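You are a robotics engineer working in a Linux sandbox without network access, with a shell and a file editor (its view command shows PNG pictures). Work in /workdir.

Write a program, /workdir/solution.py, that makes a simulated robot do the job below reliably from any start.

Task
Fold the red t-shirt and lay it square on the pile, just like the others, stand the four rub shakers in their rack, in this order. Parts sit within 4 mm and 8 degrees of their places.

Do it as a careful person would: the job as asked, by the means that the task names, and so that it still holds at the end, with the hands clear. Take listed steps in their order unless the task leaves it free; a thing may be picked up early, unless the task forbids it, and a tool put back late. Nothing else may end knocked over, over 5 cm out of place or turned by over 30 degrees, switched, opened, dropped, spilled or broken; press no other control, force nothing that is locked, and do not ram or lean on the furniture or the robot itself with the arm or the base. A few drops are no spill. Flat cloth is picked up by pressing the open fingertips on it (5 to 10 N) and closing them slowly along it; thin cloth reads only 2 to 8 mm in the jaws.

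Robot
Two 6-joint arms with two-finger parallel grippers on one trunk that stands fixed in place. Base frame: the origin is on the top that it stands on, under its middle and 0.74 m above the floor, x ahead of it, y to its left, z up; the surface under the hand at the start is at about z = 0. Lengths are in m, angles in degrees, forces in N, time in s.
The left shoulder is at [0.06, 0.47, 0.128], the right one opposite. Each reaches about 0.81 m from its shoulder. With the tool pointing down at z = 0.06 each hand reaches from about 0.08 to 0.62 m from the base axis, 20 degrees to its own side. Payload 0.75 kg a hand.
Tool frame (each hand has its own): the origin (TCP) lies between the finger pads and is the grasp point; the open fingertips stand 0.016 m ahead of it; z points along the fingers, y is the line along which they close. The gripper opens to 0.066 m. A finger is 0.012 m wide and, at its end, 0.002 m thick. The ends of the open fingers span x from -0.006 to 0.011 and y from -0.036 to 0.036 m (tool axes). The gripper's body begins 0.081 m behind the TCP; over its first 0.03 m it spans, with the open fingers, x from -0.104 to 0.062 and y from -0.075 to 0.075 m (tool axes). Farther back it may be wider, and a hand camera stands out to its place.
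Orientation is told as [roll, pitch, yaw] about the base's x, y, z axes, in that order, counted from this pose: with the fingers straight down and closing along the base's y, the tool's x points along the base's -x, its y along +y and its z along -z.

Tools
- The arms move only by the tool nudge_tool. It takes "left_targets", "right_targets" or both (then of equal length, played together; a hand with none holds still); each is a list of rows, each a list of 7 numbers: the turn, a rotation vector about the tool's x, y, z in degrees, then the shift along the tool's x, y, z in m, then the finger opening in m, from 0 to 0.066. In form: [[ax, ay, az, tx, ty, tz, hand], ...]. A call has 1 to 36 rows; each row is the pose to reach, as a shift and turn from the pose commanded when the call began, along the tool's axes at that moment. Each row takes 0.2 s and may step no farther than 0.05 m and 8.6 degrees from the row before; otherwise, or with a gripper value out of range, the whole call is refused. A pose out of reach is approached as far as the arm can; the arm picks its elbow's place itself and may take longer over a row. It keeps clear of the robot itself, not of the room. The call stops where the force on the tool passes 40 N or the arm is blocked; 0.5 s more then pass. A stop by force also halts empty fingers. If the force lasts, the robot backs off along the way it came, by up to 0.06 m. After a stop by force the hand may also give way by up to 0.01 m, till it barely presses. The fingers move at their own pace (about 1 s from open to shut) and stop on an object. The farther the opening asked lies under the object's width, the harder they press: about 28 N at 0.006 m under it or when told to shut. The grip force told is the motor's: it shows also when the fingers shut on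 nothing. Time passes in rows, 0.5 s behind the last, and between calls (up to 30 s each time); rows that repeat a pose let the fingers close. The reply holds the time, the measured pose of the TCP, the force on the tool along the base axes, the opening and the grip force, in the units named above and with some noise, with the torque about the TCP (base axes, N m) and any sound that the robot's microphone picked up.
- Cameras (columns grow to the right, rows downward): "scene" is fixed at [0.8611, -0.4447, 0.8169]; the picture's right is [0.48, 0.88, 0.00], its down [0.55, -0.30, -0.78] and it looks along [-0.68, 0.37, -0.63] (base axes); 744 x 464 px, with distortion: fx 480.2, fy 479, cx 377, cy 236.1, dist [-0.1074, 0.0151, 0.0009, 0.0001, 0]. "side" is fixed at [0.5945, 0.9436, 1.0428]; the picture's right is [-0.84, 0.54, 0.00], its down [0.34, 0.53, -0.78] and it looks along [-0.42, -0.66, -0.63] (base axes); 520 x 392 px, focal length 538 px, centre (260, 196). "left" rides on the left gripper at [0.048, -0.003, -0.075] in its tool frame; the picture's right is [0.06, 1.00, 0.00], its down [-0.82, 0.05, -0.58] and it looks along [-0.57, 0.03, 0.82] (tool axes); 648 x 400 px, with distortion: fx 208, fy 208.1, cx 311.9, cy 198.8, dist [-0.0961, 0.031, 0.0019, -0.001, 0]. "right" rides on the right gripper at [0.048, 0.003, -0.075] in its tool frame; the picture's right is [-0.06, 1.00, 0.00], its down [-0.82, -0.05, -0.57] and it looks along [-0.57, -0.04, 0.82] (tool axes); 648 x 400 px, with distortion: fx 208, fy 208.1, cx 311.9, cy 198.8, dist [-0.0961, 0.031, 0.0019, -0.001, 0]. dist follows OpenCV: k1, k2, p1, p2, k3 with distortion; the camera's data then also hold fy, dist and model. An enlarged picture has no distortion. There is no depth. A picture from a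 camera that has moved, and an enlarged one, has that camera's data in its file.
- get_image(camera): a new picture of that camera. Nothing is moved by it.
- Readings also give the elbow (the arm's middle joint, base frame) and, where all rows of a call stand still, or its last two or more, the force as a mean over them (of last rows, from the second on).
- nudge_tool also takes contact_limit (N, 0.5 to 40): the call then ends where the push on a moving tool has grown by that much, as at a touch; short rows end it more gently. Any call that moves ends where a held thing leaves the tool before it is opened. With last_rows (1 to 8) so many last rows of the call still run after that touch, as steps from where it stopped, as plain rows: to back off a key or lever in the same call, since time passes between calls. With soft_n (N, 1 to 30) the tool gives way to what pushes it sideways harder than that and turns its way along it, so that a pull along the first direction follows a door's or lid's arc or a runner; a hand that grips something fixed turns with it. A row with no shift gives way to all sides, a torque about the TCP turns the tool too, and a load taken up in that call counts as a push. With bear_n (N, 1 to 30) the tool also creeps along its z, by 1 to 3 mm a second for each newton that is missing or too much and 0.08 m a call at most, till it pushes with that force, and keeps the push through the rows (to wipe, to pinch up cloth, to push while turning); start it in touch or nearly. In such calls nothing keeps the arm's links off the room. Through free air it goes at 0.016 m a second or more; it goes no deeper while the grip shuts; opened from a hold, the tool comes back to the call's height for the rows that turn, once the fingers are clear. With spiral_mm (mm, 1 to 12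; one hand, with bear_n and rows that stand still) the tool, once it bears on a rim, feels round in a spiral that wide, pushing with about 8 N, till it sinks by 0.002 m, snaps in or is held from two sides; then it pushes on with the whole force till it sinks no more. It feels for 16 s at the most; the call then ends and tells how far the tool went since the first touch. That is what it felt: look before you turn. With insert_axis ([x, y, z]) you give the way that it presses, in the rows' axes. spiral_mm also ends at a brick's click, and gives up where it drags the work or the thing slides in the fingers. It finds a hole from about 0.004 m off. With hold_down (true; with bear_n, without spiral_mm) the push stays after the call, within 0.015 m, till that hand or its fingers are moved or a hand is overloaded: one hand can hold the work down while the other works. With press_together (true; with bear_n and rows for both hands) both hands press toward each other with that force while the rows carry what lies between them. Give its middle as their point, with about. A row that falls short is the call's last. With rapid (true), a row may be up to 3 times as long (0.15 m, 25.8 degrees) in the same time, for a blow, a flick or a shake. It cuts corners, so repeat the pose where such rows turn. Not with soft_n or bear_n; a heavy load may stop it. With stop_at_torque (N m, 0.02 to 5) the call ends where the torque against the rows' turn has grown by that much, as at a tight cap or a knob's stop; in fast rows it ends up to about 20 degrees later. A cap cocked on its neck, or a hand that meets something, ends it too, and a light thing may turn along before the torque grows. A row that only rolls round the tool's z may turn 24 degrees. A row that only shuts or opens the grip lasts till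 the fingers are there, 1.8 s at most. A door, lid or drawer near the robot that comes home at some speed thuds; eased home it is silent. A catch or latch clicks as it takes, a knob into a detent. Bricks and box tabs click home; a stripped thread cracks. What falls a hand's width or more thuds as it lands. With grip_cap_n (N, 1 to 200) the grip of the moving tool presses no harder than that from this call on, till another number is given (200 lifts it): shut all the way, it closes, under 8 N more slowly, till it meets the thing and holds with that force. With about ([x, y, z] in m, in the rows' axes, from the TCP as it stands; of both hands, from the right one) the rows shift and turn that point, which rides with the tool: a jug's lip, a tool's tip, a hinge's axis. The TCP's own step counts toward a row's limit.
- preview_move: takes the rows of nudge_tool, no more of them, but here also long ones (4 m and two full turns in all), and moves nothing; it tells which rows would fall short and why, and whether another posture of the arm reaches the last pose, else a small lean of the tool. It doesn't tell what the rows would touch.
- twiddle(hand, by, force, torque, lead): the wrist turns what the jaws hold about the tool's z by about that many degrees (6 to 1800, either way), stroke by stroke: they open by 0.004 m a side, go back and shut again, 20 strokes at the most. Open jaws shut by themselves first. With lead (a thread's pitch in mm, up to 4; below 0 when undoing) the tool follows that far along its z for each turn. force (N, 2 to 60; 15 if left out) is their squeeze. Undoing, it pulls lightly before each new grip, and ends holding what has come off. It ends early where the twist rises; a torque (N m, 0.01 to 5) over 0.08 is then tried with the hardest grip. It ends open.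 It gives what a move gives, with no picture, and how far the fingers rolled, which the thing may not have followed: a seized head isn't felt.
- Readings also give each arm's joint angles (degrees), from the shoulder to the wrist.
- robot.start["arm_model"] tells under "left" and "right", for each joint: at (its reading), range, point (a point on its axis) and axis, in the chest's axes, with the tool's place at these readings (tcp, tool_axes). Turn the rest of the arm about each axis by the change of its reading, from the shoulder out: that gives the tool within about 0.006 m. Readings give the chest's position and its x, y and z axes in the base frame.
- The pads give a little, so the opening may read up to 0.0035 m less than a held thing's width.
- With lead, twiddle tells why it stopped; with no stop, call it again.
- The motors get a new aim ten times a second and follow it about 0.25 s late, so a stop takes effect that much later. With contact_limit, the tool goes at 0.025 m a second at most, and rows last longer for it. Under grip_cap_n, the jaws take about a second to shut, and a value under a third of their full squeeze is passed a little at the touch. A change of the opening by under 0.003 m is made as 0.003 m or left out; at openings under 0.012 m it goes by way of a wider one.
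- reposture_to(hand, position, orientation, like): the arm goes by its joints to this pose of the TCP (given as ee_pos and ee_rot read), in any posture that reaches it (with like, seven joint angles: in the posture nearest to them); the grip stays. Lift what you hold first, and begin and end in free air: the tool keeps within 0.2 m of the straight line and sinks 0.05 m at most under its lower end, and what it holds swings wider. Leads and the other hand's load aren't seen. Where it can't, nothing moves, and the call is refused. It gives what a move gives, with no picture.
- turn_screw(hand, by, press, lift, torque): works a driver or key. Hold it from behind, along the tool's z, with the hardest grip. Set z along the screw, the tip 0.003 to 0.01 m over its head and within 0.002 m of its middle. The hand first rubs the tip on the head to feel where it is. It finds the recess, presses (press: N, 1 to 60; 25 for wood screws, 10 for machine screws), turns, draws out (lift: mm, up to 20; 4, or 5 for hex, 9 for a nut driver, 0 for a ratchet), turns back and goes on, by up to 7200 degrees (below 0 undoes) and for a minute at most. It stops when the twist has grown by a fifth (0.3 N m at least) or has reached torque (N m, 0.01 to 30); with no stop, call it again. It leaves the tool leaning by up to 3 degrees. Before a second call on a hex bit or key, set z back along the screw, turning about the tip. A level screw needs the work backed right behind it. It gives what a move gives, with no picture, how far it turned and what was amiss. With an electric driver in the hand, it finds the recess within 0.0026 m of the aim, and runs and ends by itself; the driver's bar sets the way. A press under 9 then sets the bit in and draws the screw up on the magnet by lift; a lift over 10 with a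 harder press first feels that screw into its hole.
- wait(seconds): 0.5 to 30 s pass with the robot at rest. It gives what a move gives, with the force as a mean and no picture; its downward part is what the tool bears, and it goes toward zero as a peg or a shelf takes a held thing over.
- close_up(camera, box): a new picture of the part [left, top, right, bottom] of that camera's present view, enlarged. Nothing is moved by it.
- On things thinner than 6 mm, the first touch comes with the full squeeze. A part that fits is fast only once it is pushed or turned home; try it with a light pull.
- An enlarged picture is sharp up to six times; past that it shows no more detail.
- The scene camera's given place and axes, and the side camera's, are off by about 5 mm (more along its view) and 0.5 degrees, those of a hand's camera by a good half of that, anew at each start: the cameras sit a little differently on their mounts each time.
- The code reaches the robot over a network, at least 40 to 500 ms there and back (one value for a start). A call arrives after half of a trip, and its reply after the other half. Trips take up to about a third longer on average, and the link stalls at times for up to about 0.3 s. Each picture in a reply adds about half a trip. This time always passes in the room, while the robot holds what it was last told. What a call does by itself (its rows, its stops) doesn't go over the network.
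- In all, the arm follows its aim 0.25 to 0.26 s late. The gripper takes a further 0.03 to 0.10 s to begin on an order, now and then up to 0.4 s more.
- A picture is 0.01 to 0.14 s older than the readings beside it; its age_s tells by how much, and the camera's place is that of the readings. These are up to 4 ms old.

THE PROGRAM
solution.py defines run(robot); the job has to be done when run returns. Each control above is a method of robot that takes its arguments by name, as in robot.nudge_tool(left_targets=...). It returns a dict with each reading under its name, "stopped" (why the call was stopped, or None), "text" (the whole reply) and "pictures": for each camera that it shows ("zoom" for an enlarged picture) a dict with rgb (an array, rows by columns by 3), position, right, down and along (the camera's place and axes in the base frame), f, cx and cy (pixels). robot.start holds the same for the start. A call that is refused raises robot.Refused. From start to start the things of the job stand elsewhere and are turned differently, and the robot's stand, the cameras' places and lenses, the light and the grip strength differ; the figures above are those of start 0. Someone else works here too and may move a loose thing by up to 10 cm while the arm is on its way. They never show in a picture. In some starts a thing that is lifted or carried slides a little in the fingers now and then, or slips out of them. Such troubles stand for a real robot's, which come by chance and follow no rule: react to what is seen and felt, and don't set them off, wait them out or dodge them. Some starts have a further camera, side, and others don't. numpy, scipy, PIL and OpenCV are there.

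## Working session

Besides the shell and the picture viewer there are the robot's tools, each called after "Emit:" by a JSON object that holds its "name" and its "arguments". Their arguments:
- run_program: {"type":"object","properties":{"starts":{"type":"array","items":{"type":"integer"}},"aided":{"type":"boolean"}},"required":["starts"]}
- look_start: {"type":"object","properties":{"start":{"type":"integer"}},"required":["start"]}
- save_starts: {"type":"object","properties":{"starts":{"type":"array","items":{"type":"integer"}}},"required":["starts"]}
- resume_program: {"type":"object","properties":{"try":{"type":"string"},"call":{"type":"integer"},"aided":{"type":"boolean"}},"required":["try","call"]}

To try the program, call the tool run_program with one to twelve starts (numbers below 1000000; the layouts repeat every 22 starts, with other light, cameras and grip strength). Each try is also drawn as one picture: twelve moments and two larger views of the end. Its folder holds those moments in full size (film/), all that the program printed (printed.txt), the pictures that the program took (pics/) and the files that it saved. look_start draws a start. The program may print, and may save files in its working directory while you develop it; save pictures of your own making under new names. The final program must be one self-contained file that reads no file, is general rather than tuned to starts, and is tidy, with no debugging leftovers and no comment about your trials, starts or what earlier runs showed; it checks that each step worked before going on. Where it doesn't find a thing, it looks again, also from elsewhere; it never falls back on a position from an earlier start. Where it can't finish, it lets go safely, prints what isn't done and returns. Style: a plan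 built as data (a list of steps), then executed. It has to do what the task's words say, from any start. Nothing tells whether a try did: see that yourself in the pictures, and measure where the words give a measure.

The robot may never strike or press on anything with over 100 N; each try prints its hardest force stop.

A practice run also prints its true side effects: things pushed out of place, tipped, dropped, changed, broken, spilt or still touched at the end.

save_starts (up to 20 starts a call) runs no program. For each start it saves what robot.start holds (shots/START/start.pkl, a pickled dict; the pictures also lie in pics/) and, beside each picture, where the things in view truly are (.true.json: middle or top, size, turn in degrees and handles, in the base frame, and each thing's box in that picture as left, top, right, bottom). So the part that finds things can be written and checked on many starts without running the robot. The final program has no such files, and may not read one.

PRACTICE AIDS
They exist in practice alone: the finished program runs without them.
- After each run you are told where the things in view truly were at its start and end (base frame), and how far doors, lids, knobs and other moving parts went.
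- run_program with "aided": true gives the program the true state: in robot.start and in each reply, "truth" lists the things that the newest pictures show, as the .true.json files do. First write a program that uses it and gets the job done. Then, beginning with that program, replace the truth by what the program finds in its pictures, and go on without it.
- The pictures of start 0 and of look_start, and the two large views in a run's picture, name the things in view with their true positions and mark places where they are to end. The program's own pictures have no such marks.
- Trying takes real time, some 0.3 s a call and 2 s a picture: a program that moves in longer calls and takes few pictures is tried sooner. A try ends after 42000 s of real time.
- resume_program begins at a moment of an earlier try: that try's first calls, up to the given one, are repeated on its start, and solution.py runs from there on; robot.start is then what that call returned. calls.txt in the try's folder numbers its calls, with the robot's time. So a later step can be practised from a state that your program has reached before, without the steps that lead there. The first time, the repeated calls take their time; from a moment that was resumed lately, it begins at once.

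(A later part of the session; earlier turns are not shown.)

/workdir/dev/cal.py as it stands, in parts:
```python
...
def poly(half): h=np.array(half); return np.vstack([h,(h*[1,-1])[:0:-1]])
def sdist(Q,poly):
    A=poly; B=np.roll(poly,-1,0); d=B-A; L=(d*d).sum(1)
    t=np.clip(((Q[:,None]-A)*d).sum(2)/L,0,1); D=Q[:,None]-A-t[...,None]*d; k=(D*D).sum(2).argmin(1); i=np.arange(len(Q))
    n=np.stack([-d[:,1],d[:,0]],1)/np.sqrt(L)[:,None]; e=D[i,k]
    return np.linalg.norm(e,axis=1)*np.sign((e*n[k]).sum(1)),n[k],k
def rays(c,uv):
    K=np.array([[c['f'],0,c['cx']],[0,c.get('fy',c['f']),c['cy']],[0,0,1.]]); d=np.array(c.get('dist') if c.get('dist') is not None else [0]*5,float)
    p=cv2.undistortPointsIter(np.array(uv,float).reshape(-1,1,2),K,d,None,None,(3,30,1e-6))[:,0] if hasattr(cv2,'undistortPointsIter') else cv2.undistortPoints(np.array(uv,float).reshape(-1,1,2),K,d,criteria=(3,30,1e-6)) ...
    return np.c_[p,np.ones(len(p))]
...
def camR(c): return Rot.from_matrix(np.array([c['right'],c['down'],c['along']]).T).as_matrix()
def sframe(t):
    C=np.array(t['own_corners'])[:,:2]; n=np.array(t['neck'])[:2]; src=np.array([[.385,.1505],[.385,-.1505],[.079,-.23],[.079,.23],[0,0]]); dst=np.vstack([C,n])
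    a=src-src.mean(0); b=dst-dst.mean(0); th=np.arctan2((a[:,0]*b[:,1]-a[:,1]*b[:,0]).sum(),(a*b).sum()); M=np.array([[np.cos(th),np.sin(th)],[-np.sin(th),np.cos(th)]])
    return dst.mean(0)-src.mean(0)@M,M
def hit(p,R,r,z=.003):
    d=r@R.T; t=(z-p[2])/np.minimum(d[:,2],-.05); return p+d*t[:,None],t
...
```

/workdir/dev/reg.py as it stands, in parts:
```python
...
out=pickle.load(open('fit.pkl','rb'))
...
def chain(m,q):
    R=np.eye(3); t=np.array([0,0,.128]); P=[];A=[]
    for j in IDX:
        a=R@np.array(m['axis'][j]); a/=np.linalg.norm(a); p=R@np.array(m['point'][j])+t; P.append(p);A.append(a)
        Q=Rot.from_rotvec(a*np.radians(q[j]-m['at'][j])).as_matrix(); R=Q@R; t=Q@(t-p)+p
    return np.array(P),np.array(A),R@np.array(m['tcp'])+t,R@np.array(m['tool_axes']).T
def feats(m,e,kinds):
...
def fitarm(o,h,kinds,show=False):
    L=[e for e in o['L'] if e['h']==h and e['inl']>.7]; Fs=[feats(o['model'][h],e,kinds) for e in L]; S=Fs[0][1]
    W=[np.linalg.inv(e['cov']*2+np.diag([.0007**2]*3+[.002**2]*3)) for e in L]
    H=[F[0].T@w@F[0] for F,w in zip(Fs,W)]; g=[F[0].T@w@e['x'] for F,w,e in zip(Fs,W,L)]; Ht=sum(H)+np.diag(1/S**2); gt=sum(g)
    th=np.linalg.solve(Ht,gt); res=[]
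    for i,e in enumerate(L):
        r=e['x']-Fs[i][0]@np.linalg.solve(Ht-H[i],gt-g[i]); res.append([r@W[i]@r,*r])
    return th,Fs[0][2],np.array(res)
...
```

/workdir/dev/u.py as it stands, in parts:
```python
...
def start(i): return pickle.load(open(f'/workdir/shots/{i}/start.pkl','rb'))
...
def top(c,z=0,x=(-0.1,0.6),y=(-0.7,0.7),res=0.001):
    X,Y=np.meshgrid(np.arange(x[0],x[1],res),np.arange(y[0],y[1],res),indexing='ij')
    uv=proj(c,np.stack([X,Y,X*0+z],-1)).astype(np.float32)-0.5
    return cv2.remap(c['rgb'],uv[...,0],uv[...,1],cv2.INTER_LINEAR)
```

View /tmp/a.png

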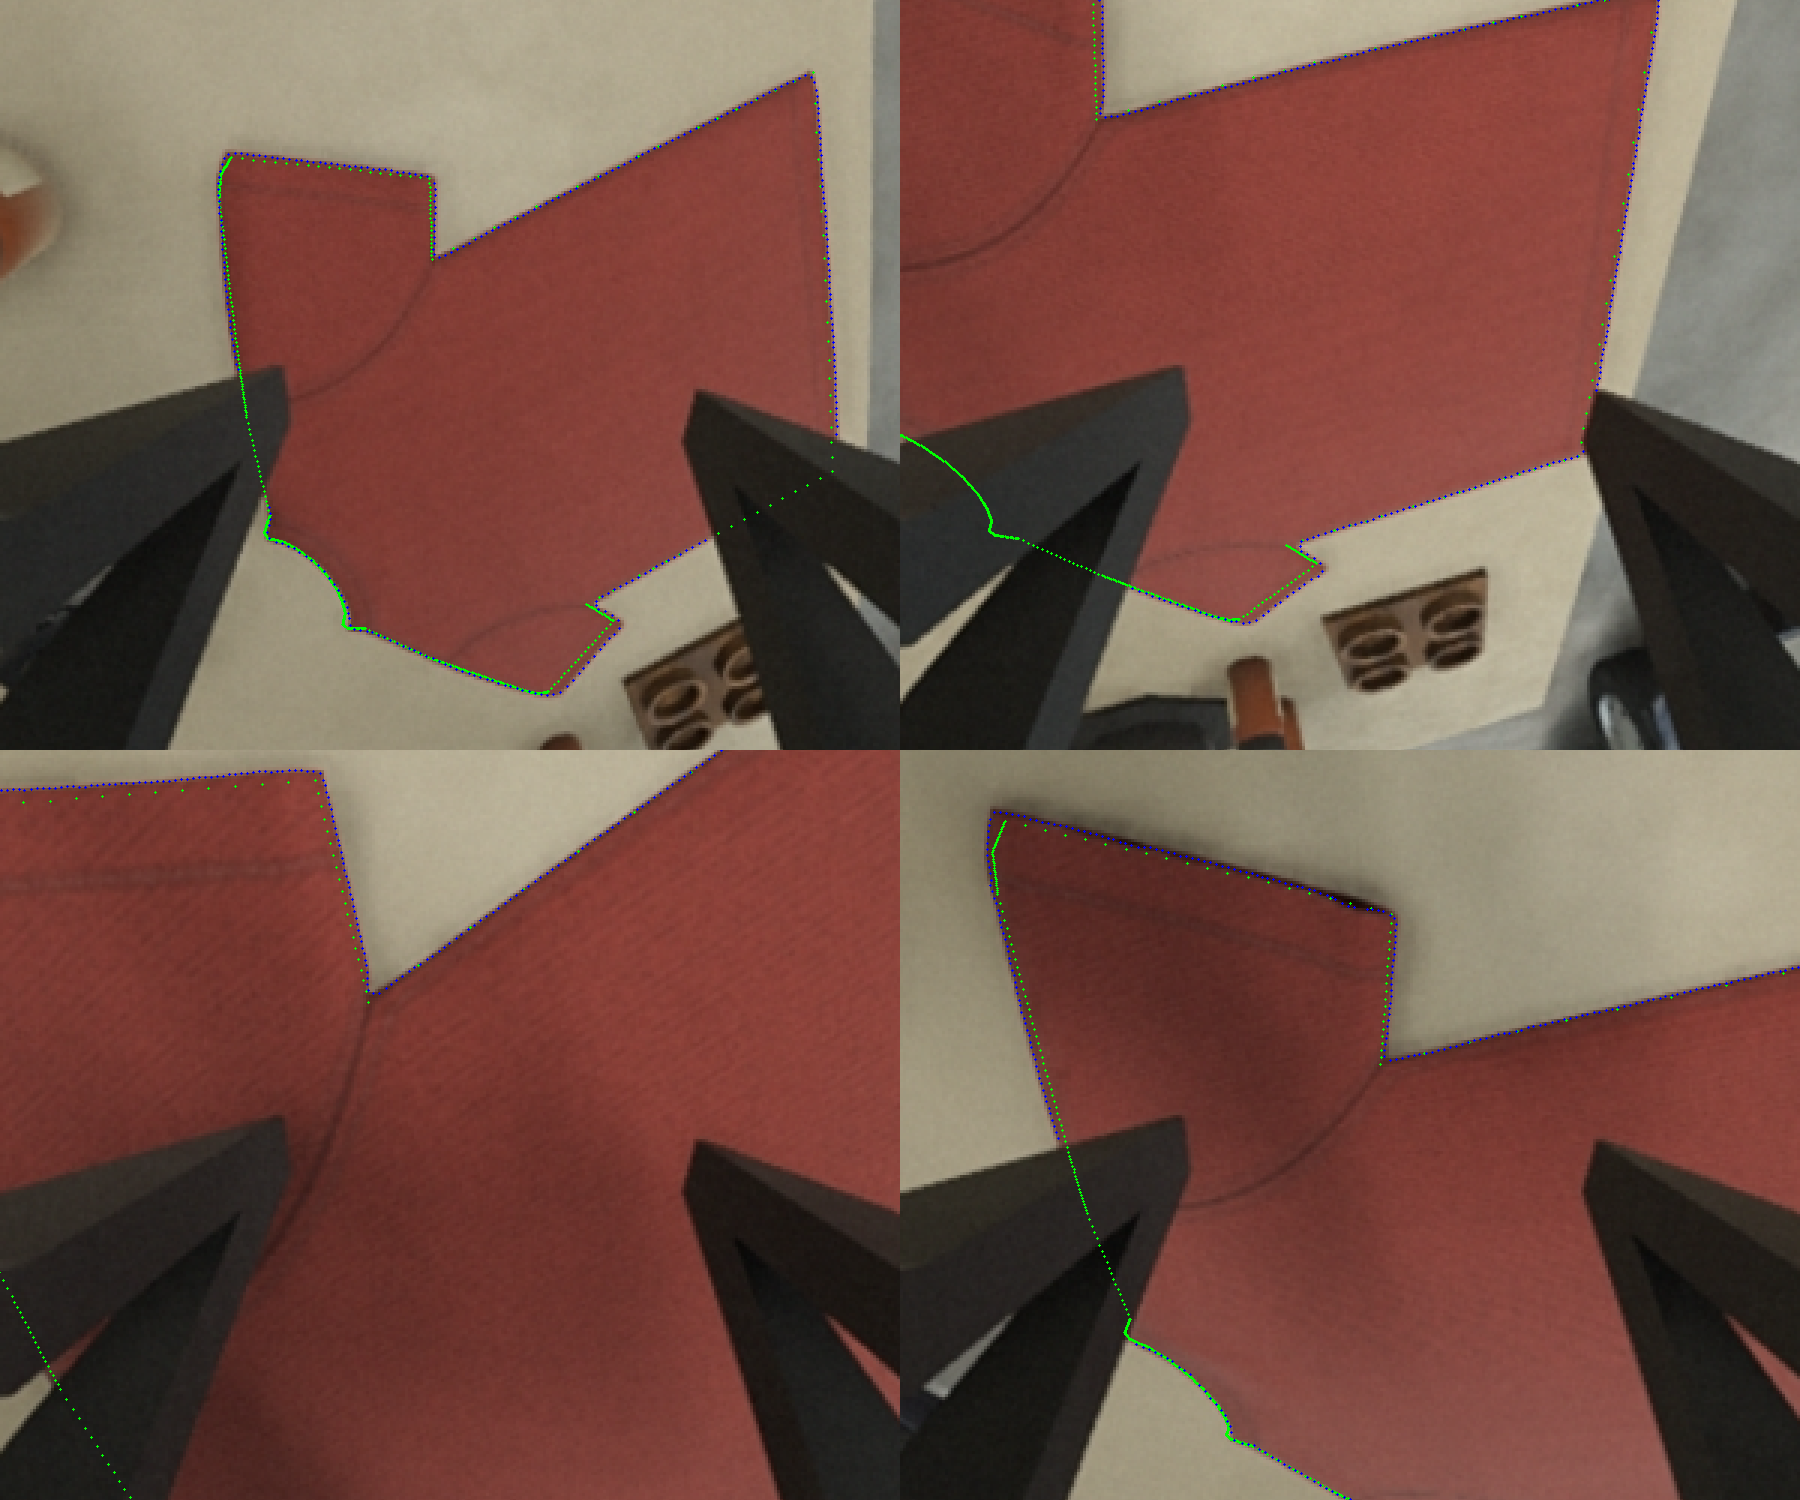

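```bash
cd /workdir/dev; cat > reg3.py <<'E'
from reg import *
import cal,sys
H=np.array([(.0015,0),(.0005,.015),(-.002,.027),(-.006,.038),(-.0125,.046),(-.012,.051),(-.002,.060),(.023,.121),(.036,.147),(.056,.186),(.084,.2345),(.1675,.187),(.152,.150),(.385,.1505)])
NV=len(H)
def lin(o,e,x,H,z):
    PL=cal.poly(H); oo,M=cal.sframe(o['shirt']); c=e['cam']; p=np.array(c['position'])+x[:3]; R=Rot.from_rotvec(x[3:]).as_matrix()@cal.camR(c)
    Q,tt=cal.hit(p,R,e['r'],z); U=(Q[:,:2]-oo)@M.T; d,n0,sg=cal.sdist(U,PL); n=n0@M; v=Q-p
    N=np.c_[n,-(v[:,:2]*n).sum(1)/v[:,2]]; Nc=N@R; k=c['f']/np.linalg.norm(Nc[:,:2],axis=1)/tt
    nn=Nc[:,:2]/np.linalg.norm(Nc[:,:2],axis=1)[:,None]
    X=np.c_[np.ones(len(d)),nn,k*.001*abs(N[:,2]),k*.001*N[:,2]]
    A=PL[sg];B=PL[(sg+1)%len(PL)]; t=np.clip(((U-A)*(B-A)).sum(1)/((B-A)**2).sum(1),0,1); T=np.zeros((len(d),NV,2)); i=np.arange(len(d))
    for idx,w in ((sg,1-t),((sg+1)%len(PL),t)):
        mir=idx>=NV; j=np.where(mir,len(PL)-idx,idx); T[i,j]-=(w*k)[:,None]*n0*np.c_[np.ones(len(d)),np.where(mir,-1,1)]
    T[:,0,1]=0
    return d*k,np.c_[N,np.cross(v,N)]*k[:,None],np.c_[X,T.reshape(len(d),-1)]
def glob_(kinds):
    arms=[(o,h,[e for e in o['L'] if e['h']==h]) for o in out.values() for h in('left','right')]
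    FS=[[feats(o['model'][h],e,kinds) for e in L] for o,h,L in arms]; S=FS[0][0][1]; n=len(S); TH=[fitarm(o,h,kinds)[0] for o,h,L in arms]
    G=np.zeros(5+2*NV); PG=np.diag(1/np.r_[1,1,1,2,2,[.003]*(2*NV)]**2)*100; Pr=np.diag(1/S**2)*10
    for s in (4,2,1,1,.7,.7,.7):
        HG=PG.copy(); gG=PG@G; keep=[];E=[]
        for (o,h,L),Fs,th in zip(arms,FS,TH):
            Hh=np.zeros((n+len(G),)*2); g=np.zeros(n+len(G))
            for e,F in zip(L,Fs):
                r,J,X=lin(o,e,F[0]@th,H+G[5:].reshape(-1,2),.003); r=r+X[:,:5]@G[:5]; J=np.c_[J@F[0],X]; w=1/(1+(r/s)**2)/s**2; Hh+=J.T@(J*w[:,None]); g+=J.T@(w*r); E.append(np.median(abs(r)))
            A=np.linalg.inv(Hh[:n,:n]+Pr); B=Hh[:n,n:]; ga=g[:n]+Pr@th; HG+=Hh[n:,n:]-B.T@A@B; gG+=g[n:]-B.T@A@ga; keep.append((A,B,ga))
        dG=-np.linalg.solve(HG,gG); G+=dG
        for th,(A,B,ga) in zip(TH,keep): th-=A@(ga+B@dG)
    return G,np.array(TH),FS[0][0][2],np.array(E)
for kinds in ([],['tau'],['tau','sgn'],['tau','sin']):
    G,TH,N,E=glob_(kinds); print(kinds,np.percentile(E,[10,50,90,99]).round(2),G[:5].round(2))
    sc=np.array([1000 if k[:2]=='mt' else 57.3 for k in N]); print('  ',' '.join(f'{k}:{m:.1f}/{s:.1f}' for k,m,s in zip(N,TH.mean(0)*sc,TH.std(0)*sc)))
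    if kinds==['tau']: print((H+G[5:].reshape(-1,2)).round(4).tolist()); print((TH*sc).round(1))
E
time python3 reg3.py
```

```text
[] [0.25 0.44 1.   2.13] [ 0.58 -0.06  0.09 -1.12  0.44]
   o0:0.4/1.2 o1:0.2/0.7 o2:-0.1/0.9 o3:-0.8/2.9 o4:0.1/1.8 o5:0.5/1.8 mt0:0.2/1.7 mt1:-0.4/1.6 mt2:-0.4/3.0 mr0:0.0/0.1 mr1:0.1/0.2 mr2:0.0/0.0
['tau'] [0.23 0.4  0.76 1.6 ] [ 0.6  -0.05  0.1  -1.24  0.2 ]
   o0:0.4/1.3 o1:0.3/1.2 o2:0.2/1.2 o3:-0.8/2.9 o4:0.2/1.6 o5:0.5/1.8 mt0:0.3/1.8 mt1:-0.5/1.6 mt2:-0.8/3.3 mr0:-0.0/0.2 mr1:0.1/0.2 mr2:0.0/0.0 t1:-0.0/0.1 t2:-0.1/0.1 t3:-0.1/0.7 t4:0.0/0.5
[[-0.0015, 0.0], [-0.0025, 0.0147], [-0.0047, 0.0263], [-0.0083, 0.0377], [-0.0142, 0.0464], [-0.0149, 0.0513], [-0.0049, 0.0619], [0.0204, 0.1221], [0.0315, 0.1486], [0.0527, 0.189], [0.0842, 0.2408], [0.1695, 0.1868], [0.152, 0.1505], [0.3861, 0.1497]]
[[ 1.2  2.1 -1.  -4.5  1.3  0.7  1.6  0.8  3.  -0.2  0.2 -0.  -0.1 -0.  -0.8 -0.6]
 [ 1.2  0.3 -0.2 -1.8 -0.4  0.8 -0.  -0.3 -0.5  0.2  0.1 -0.   0.  -0.1 -0.1  0.2]
 [-0.5  0.7  0.1  0.3  1.2  1.1  2.7 -0.2 -5.9  0.   0.  -0.  -0.1 -0.1 -0.1  0.1]
 [ 0.7 -0.4  1.2 -0.2 -0.6 -4.4  1.  -1.2 -2.9  0.2 -0.1 -0.   0.  -0.3  0.2  0.2]
 [-0.9  0.6  0.4  1.3  1.4  0.3  2.1 -0.6  0.5 -0.1 -0.  -0.  -0.  -0.2  0.1  0.4]
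 [ 0.5  2.3 -2.  -3.3  2.5  2.1  1.3  2.  -7.9  0.  -0.  -0.  -0.1  0.1 -1.3 -0.8]
 [ 0.5  0.2 -0.4 -0.7  0.3  0.6 -0.3 -0.9 -2.7 -0.1  0.2  0.  -0.   0.1  0.6  0.2]
 [ 1.7 -1.6  2.5 -0.3 -2.9  3.3 -1.9  0.6  2.3  0.1 -0.3  0.   0.1 -0.4  1.4  1. ]
 [-0.9  0.4  0.2  1.2  1.4  0.5 -1.6 -2.5  3.1  0.2 -0.1  0.  -0.  -0.1  0.1  0.4]
 [ 0.5  2.4 -2.  -3.3  2.4  2.3  0.4  0.8 -3.6 -0.1  0.3  0.  -0.1  0.1 -1.4 -0.8]
 [ 1.7 -0.   0.2 -3.5 -1.2  1.9  0.1 -1.6  0.4 -0.1  0.3  0.   0.   0.   0.3  0.2]
 [-2.1 -0.3  0.6  5.1  0.9 -2.  -2.3 -0.8 -0.7  0.1  0.1 -0.   0.  -0.1 -0.7 -0.6]
 [ 1.8  0.8 -0.4 -4.1 -0.   0.2  4.5  2.1 -4.  -0.1  0.2 -0.  -0.  -0.   0.1 -0.2]
 [ 1.2 -2.   2.4  0.  -2.9  0.6 -0.8 -0.1  0.8  0.2  0.   0.1  0.1 -0.3  0.7  0.5]
 [ 1.7  0.1  0.5 -3.6 -1.2  1.7 -1.7 -2.2  1.8 -0.1  0.2 -0.  -0.  -0.1  0.3  0.1]
 [-2.1 -0.4  0.8  5.1  1.  -1.9  0.2 -4.3  3.6 -0.2  0.   0.1  0.  -0.2 -0.5 -0.3]]
['tau', 'sgn'] [0.22 0.39 0.72 1.42] [ 0.6  -0.04 -0.01 -1.19  0.09]
   o0:0.4/1.3 o1:0.3/1.2 o2:0.2/1.2 o3:-0.8/2.9 o4:0.2/1.6 o5:0.5/1.8 mt0:0.3/1.8 mt1:-0.5/1.6 mt2:-0.9/3.2 mr0:-0.0/0.1 mr1:0.0/0.2 mr2:0.0/0.0 t1:-0.0/0.1 t2:-0.1/0.1 t3:-0.3/0.8 t4:0.1/0.7 s3:0.0/0.1 s4:0.0/0.1
['tau', 'sin'] [0.23 0.36 0.63 1.56] [ 0.59 -0.09  0.1  -1.12  0.17]
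   o0:0.2/1.0 o1:0.4/1.0 o2:0.2/1.5 o3:-0.8/2.7 o4:0.1/1.8 o5:0.5/1.8 mt0:-0.0/1.7 mt1:-0.6/1.6 mt2:-0.8/2.8 mr0:-0.0/0.2 mr1:0.1/0.2 mr2:0.0/0.0 t1:-0.0/0.1 t2:-0.1/0.2 t3:-0.2/0.6 t4:-0.3/0.6 sin0:-0.1/0.9 cos0:0.6/0.4 sin1:-0.4/0.4 cos1:0.4/0.6 sin2:-0.1/0.3 cos2:0.4/0.2 sin3:-0.2/0.2 cos3:0.1/0.8 sin4:-0.1/0.4 cos4:0.3/0.2 sin5:0.1/0.1 cos5:-0.1/0.2
real	0m19.377s
user	0m33.157s
sys	0m0.255s
```

```bash
cd /workdir/dev
cat > sag.py <<'E'
from reg import *
from scipy.optimize import least_squares
R0=np.diag([-1.,1,-1])
def rpy(a): return Rot.from_euler('xyz',a,degrees=True).as_matrix()@R0
rows=[]
for name,o in out.items():
  for h in ('left','right'):
    m=o['model'][h]; prev=None
    for e in [e for e in o['L'] if e['h']==h]:
        q=np.array(e['read'][h+'_joint angles']); P,A,tcp,Rt=chain(m,q); p=np.array(e['read'][h+'_ee_pos']); R=rpy(e['read'][h+'_ee_rot'])
        J=np.array([np.r_[np.cross(a,p-pp),a] for pp,a in zip(P,A)]).T
        d=np.r_[p-e['cmd'][0],Rot.from_matrix(R@e['cmd'][1].T).as_rotvec()]; dq=np.degrees(np.linalg.solve(J,d))
        ms=[(.8,(P[1]+P[2])/2,1),(.7,(P[2]+P[4])/2,2),(.2,P[4],4),(.7,tcp+Rt@[-.015,0,-.11],5)]
        tau=np.array([sum(mm*9.8*np.cross(x-P[j],[0,0,-1])@A[j] for mm,x,k in ms if k>=j) for j in range(6)])
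        rows.append((name,h,dq,tau,d,np.linalg.norm(tcp-p)))
        if name=='006_start2' and h=='left': print((d[:3]*1000).round(1),np.degrees(d[3:]).round(1),dq.round(2),tau.round(2),(1000*(tcp-p)).round(1))
for name in list(out)[:5]:
  for h in('left','right'):
    D=np.array([r[2] for r in rows if r[:2]==(name,h)]);T=np.array([r[3] for r in rows if r[:2]==(name,h)])
    k=(D*T).sum(0)/((T*T).sum(0)+1e-3); print(name,h,k.round(2),(D-k*T).mean(0).round(2),(D-k*T).std(0).round(2))
m=out['006_start2']['model']; print(m['left'])
E
python3 sag.py
```

```text
[-1.3  3.2 -8.6] [1.3 0.6 0.6] [-0.    0.24  1.17  0.03  0.15  0.6 ] [ 0.    4.5   3.86  0.07  0.19 -0.03] [ 0.   0.1 -0.3]
[ 1.3 -0.1 -8.2] [ 1.1  0.6 -0.4] [-0.01  0.92  0.48 -0.24 -0.06 -0.44] [ 0.    3.96  3.83 -0.18  0.16  0.01] [-0.2 -0.3 -0.1]
[-0.6  1.  -8.4] [ 1.2  0.5 -0.3] [-0.04  0.3   1.26  0.21 -0.32 -0.26] [ 0.    6.01  3.64  0.12  0.05 -0.02] [-0.2 -0.1 -0.2]
[-2.8  2.9 -8.9] [1.3 0.7 0.1] [ 0.12  0.15  1.44  0.11 -0.09  0.24] [ 0.    6.76  3.78  0.07  0.12 -0.02] [-0.2 -0.3  0.2]
[-0.8 -5.8 -6.1] [ 1.   0.5 -0.2] [ 0.8   1.32 -0.2  -0.24  0.07  0.62] [ 0.    3.11  3.85  0.    0.29 -0.02] [-0.1 -0.2  0. ]
[-1.9 -0.9 -9.2] [ 1.3  0.7 -0.7] [ 0.36  0.65  0.98 -0.15 -0.13 -0.34] [ 0.    6.52  3.51  0.07 -0.06 -0.01] [ 0.1 -0.1 -0.2]
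[ -1.   -1.7 -12.9] [1.4 1.3 0.1] [0.18 1.42 0.21 0.12 0.26 0.24] [ 0.    5.39  3.97 -0.06  0.31 -0.03] [ 0.   0.2 -0.1]
[ 1.5  4.  -6.9] [1.2 0.8 0.4] [-0.53  0.24  1.01 -0.04  0.2  -0.14] [ 0.    5.16  3.61 -0.15  0.02 -0.  ] [-0.1 -0.3 -0.2]
[  3.9  -0.9 -11.6] [ 1.8  0.9 -0.1] [-0.73  0.86  1.29  0.24 -0.1  -0.75] [0.   3.54 3.51 0.04 0.18 0.02] [-0.2  0.2  0.2]
[ 0.4  2.5 -4.5] [0.6 0.4 0.6] [-0.23  0.06  0.68  0.22  0.01  0.36] [ 0.    5.7   3.86  0.    0.18 -0.02] [0.1 0.3 0.5]
[-3.1  0.4 -9.1] [ 1.4  0.7 -0.7] [ 0.31  0.62  0.89  0.14 -0.13 -0.41] [ 0.    7.42  3.59  0.28 -0.08 -0.04] [-0.  0.  0.]
[ -0.2  -3.  -10.3] [ 1.2  0.6 -0.3] [ 0.23  1.36  0.31 -0.   -0.3  -0.08] [ 0.    4.48  3.82 -0.1   0.14 -0.01] [-0.2  0.2  0.1]
[ -2.6   6.5 -11.2] [1.5 1.1 0. ] [-0.26  0.12  1.77 -0.22 -0.01 -0.24] [ 0.    5.63  3.78 -0.26  0.12 -0.  ] [-0.   0.3  0.2]
[ 2.6 -1.1 -8.1] [ 0.8  0.3 -0. ] [-0.46  1.08  0.22  0.19 -0.55 -0.43] [ 0.    4.58  3.82  0.17  0.19 -0.01] [ 0.5 -0.1  0.2]
[-2.9  2.2 -4.9] [ 0.5  0.6 -0.6] [ 0.07  0.14  0.75  0.35 -0.32 -0.66] [ 0.    7.18  3.43  0.02  0.03 -0.01] [ 0.3 -0.   0.1]
[ 0.3  4.5 -3.1] [0.5 0.4 0.2] [-0.34 -0.07  0.75  0.2  -0.13 -0.17] [ 0.    6.31  3.38  0.05  0.14 -0.01] [-0.2  0.1 -0.1]
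[-0.9 -0.5 -3.5] [ 0.6  0.  -0.2] [ 0.28  0.59 -0.26 -0.37  0.19  0.23] [ 0.    7.05  3.38 -0.15 -0.02  0.01] [-0.2 -0.2 -0.1]
[-1.   4.3 -5.2] [ 0.3  0.3 -0.2] [-0.17 -0.15  1.31  0.09 -0.78 -0.33] [ 0.    6.42  3.4  -0.01 -0.    0.  ] [0.2 0.  0.3]
[-0.3  0.4 -4.7] [0.5 0.1 0.1] [ 0.11  0.48  0.19 -0.22 -0.27  0.26] [ 0.    6.28  3.46 -0.21  0.03  0.01] [ 0.  -0.4  0.5]
[ 0.3  1.9 -3.7] [0.4 0.3 0. ] [-0.21  0.4   0.16  0.11 -0.   -0.25] [ 0.    5.8   3.38 -0.03  0.2  -0.  ] [ 0.3 -0.2  0.1]
[ 1.9  0.9 -3.5] [ 0.6  0.1 -0.1] [-0.17  0.64 -0.26 -0.25  0.2  -0.15] [0.   6.38 3.46 0.04 0.1  0.  ] [ 0.2  0.3 -0. ]
[-2.7  0.4 -4.2] [ 0.6  0.1 -0.4] [ 0.38  0.25  0.42 -0.38 -0.19  0.1 ] [ 0.    7.12  3.42  0.01 -0.02 -0.  ] [-0.3 -0.1 -0.6]
006_start13 left [ 0.    0.07  0.05 -0.1   1.06 19.78] [-0.23  0.03 -0.01  0.17  0.2  -0.66] [0.32 0.43 0.34 0.2  0.23 0.39]
006_start13 right [0.   0.04 0.08 1.66 2.2  0.11] [-0.14  0.05 -0.01  0.06  0.14 -0.7 ] [0.38 0.45 0.63 0.29 0.28 0.43]
006_start14 left [ 0.   -0.02  0.08  0.38  2.72 17.94] [-0.17  0.07  0.   -0.01  0.23 -0.53] [0.24 0.5  0.57 0.2  0.35 0.49]
006_start14 right [ 0.    0.18  0.02  0.83 -0.12  7.45] [-0.21  0.07 -0.02 -0.04  0.1   0.07] [0.33 0.49 0.58 0.14 0.31 0.4 ]
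006_start2 left [ 0.    0.08  0.18  0.88 -0.13 -3.37] [-0.01  0.07 -0.    0.   -0.09 -0.12] [0.34 0.51 0.56 0.18 0.25 0.35]
006_start2 right [0.   0.1  0.17 1.06 0.23 6.73] [-0.09  0.06 -0.01  0.12 -0.22 -0.12] [0.36 0.4  0.59 0.18 0.32 0.36]
006_start21 left [ 0.    0.08  0.23  0.56 -0.48 -1.43] [ 0.03  0.06 -0.01  0.03 -0.1  -0.16] [0.25 0.37 0.52 0.19 0.25 0.32]
006_start21 right [ 0.    0.12  0.14  1.34 -0.19  8.04] [-0.06  0.06 -0.01 -0.01 -0.1  -0.08] [0.27 0.36 0.48 0.16 0.2  0.32]
006_start24 left [0.   0.09 0.17 0.62 0.09 6.2 ] [-0.1   0.06 -0.    0.04 -0.09 -0.23] [0.27 0.44 0.54 0.16 0.22 0.27]
006_start24 right [ 0.    0.09  0.24  1.14 -1.76  2.52] [ 0.06  0.04 -0.01  0.01 -0.33  0.06] [0.32 0.38 0.53 0.16 0.3  0.31]
{'at': [-0.08, -3.73, 0.0, 90.27, -0.04, 94.67, -0.18], 'range': [[-175.0, 175.0], [-104.0, 70.0], [0.0, 0.0], [2.0, 178.0], [-175.0, 175.0], [-105.0, 126.0], [-175.0, 175.0]], 'point': [[0.06, 0.47, -0.048], [0.06, 0.47, 0.0], [0.06, 0.47, 0.0], [0.0999, 0.4701, 0.3033], [0.2995, 0.4703, 0.3153], [0.3993, 0.4705, 0.3214], [0.3971, 0.4706, 0.2167]], 'axis': [[0.0, 0.0, -1.0], [-0.0014, 1.0, 0.0], [0.0, 0.0, 0.0], [-0.0014, 1.0, 0.0], [-0.9982, -0.0014, -0.0603], [-0.0015, 1.0, 0.0007], [0.0211, -0.0006, 0.9998]], 'slides': [False, False, False, False, False, False, False], 'tcp': [0.3952, 0.4706, 0.1217], 'tool_axes': [[-0.9998, 0.0008, 0.0203], [0.0008, 1.0, 0.0006], [-0.0203, 0.0006, -0.9998]]}
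```

```bash
cd /workdir/dev; cat > t4.py <<'E'
from u import *
import cal
def tri(obs):
    A=np.zeros((3,3));b=np.zeros(3)
    for i,uv in obs:
        c=start(i)['pictures']['scene']; d=cal.camR(c)@cal.rays(c,[np.array(uv)*1.2])[0]; d/=np.linalg.norm(d); M=np.eye(3)-np.outer(d,d); A+=M;b+=M@c['position']
    return np.linalg.solve(A,b)
def ony(i,uv,y=0):
    c=start(i)['pictures']['scene']; d=cal.camR(c)@cal.rays(c,[np.array(uv)*1.2])[0]; p=np.array(c['position']); return p+d*(y-p[1])/d[1]
print('mast',ony(3,(365,595-388)),ony(3,(440,462-388)),ony(6,(272,992-776)),ony(6,(182,865-776)),ony(23,(1535-1240,1380-1164)),ony(23,(1488-1240,1262-1164)))
rows=[]
for i in (7,28,29,32):
    c=start(i)['pictures']['scene']; im=top(c,x=(-.3,.65),y=(-.9,.9),res=.002)[:,:,::-1].copy()
    for x in np.arange(-.3,.65,.1): cv2.line(im,(0,int((x+.3)/.002)),(900,int((x+.3)/.002)),(255,255,0) if abs(x)<.01 else (90,90,0),1)
    for y in np.arange(-.9,.9,.1): cv2.line(im,(int((y+.9)/.002),0),(int((y+.9)/.002),500),(255,255,0) if abs(y)<.01 else (90,90,0),1)
    rows.append(im)
cv2.imwrite('/tmp/a.png',np.vstack([np.hstack(rows[:2]),np.hstack(rows[2:])]))
E
python3 t4.py
```

```text
mast [-0.0126  0.      0.0758] [-0.146   0.      0.5052] [-0.0363  0.      0.051 ] [-0.1591  0.      0.5878] [-0.0248  0.      0.0685] [-0.1554  0.      0.5333]
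```

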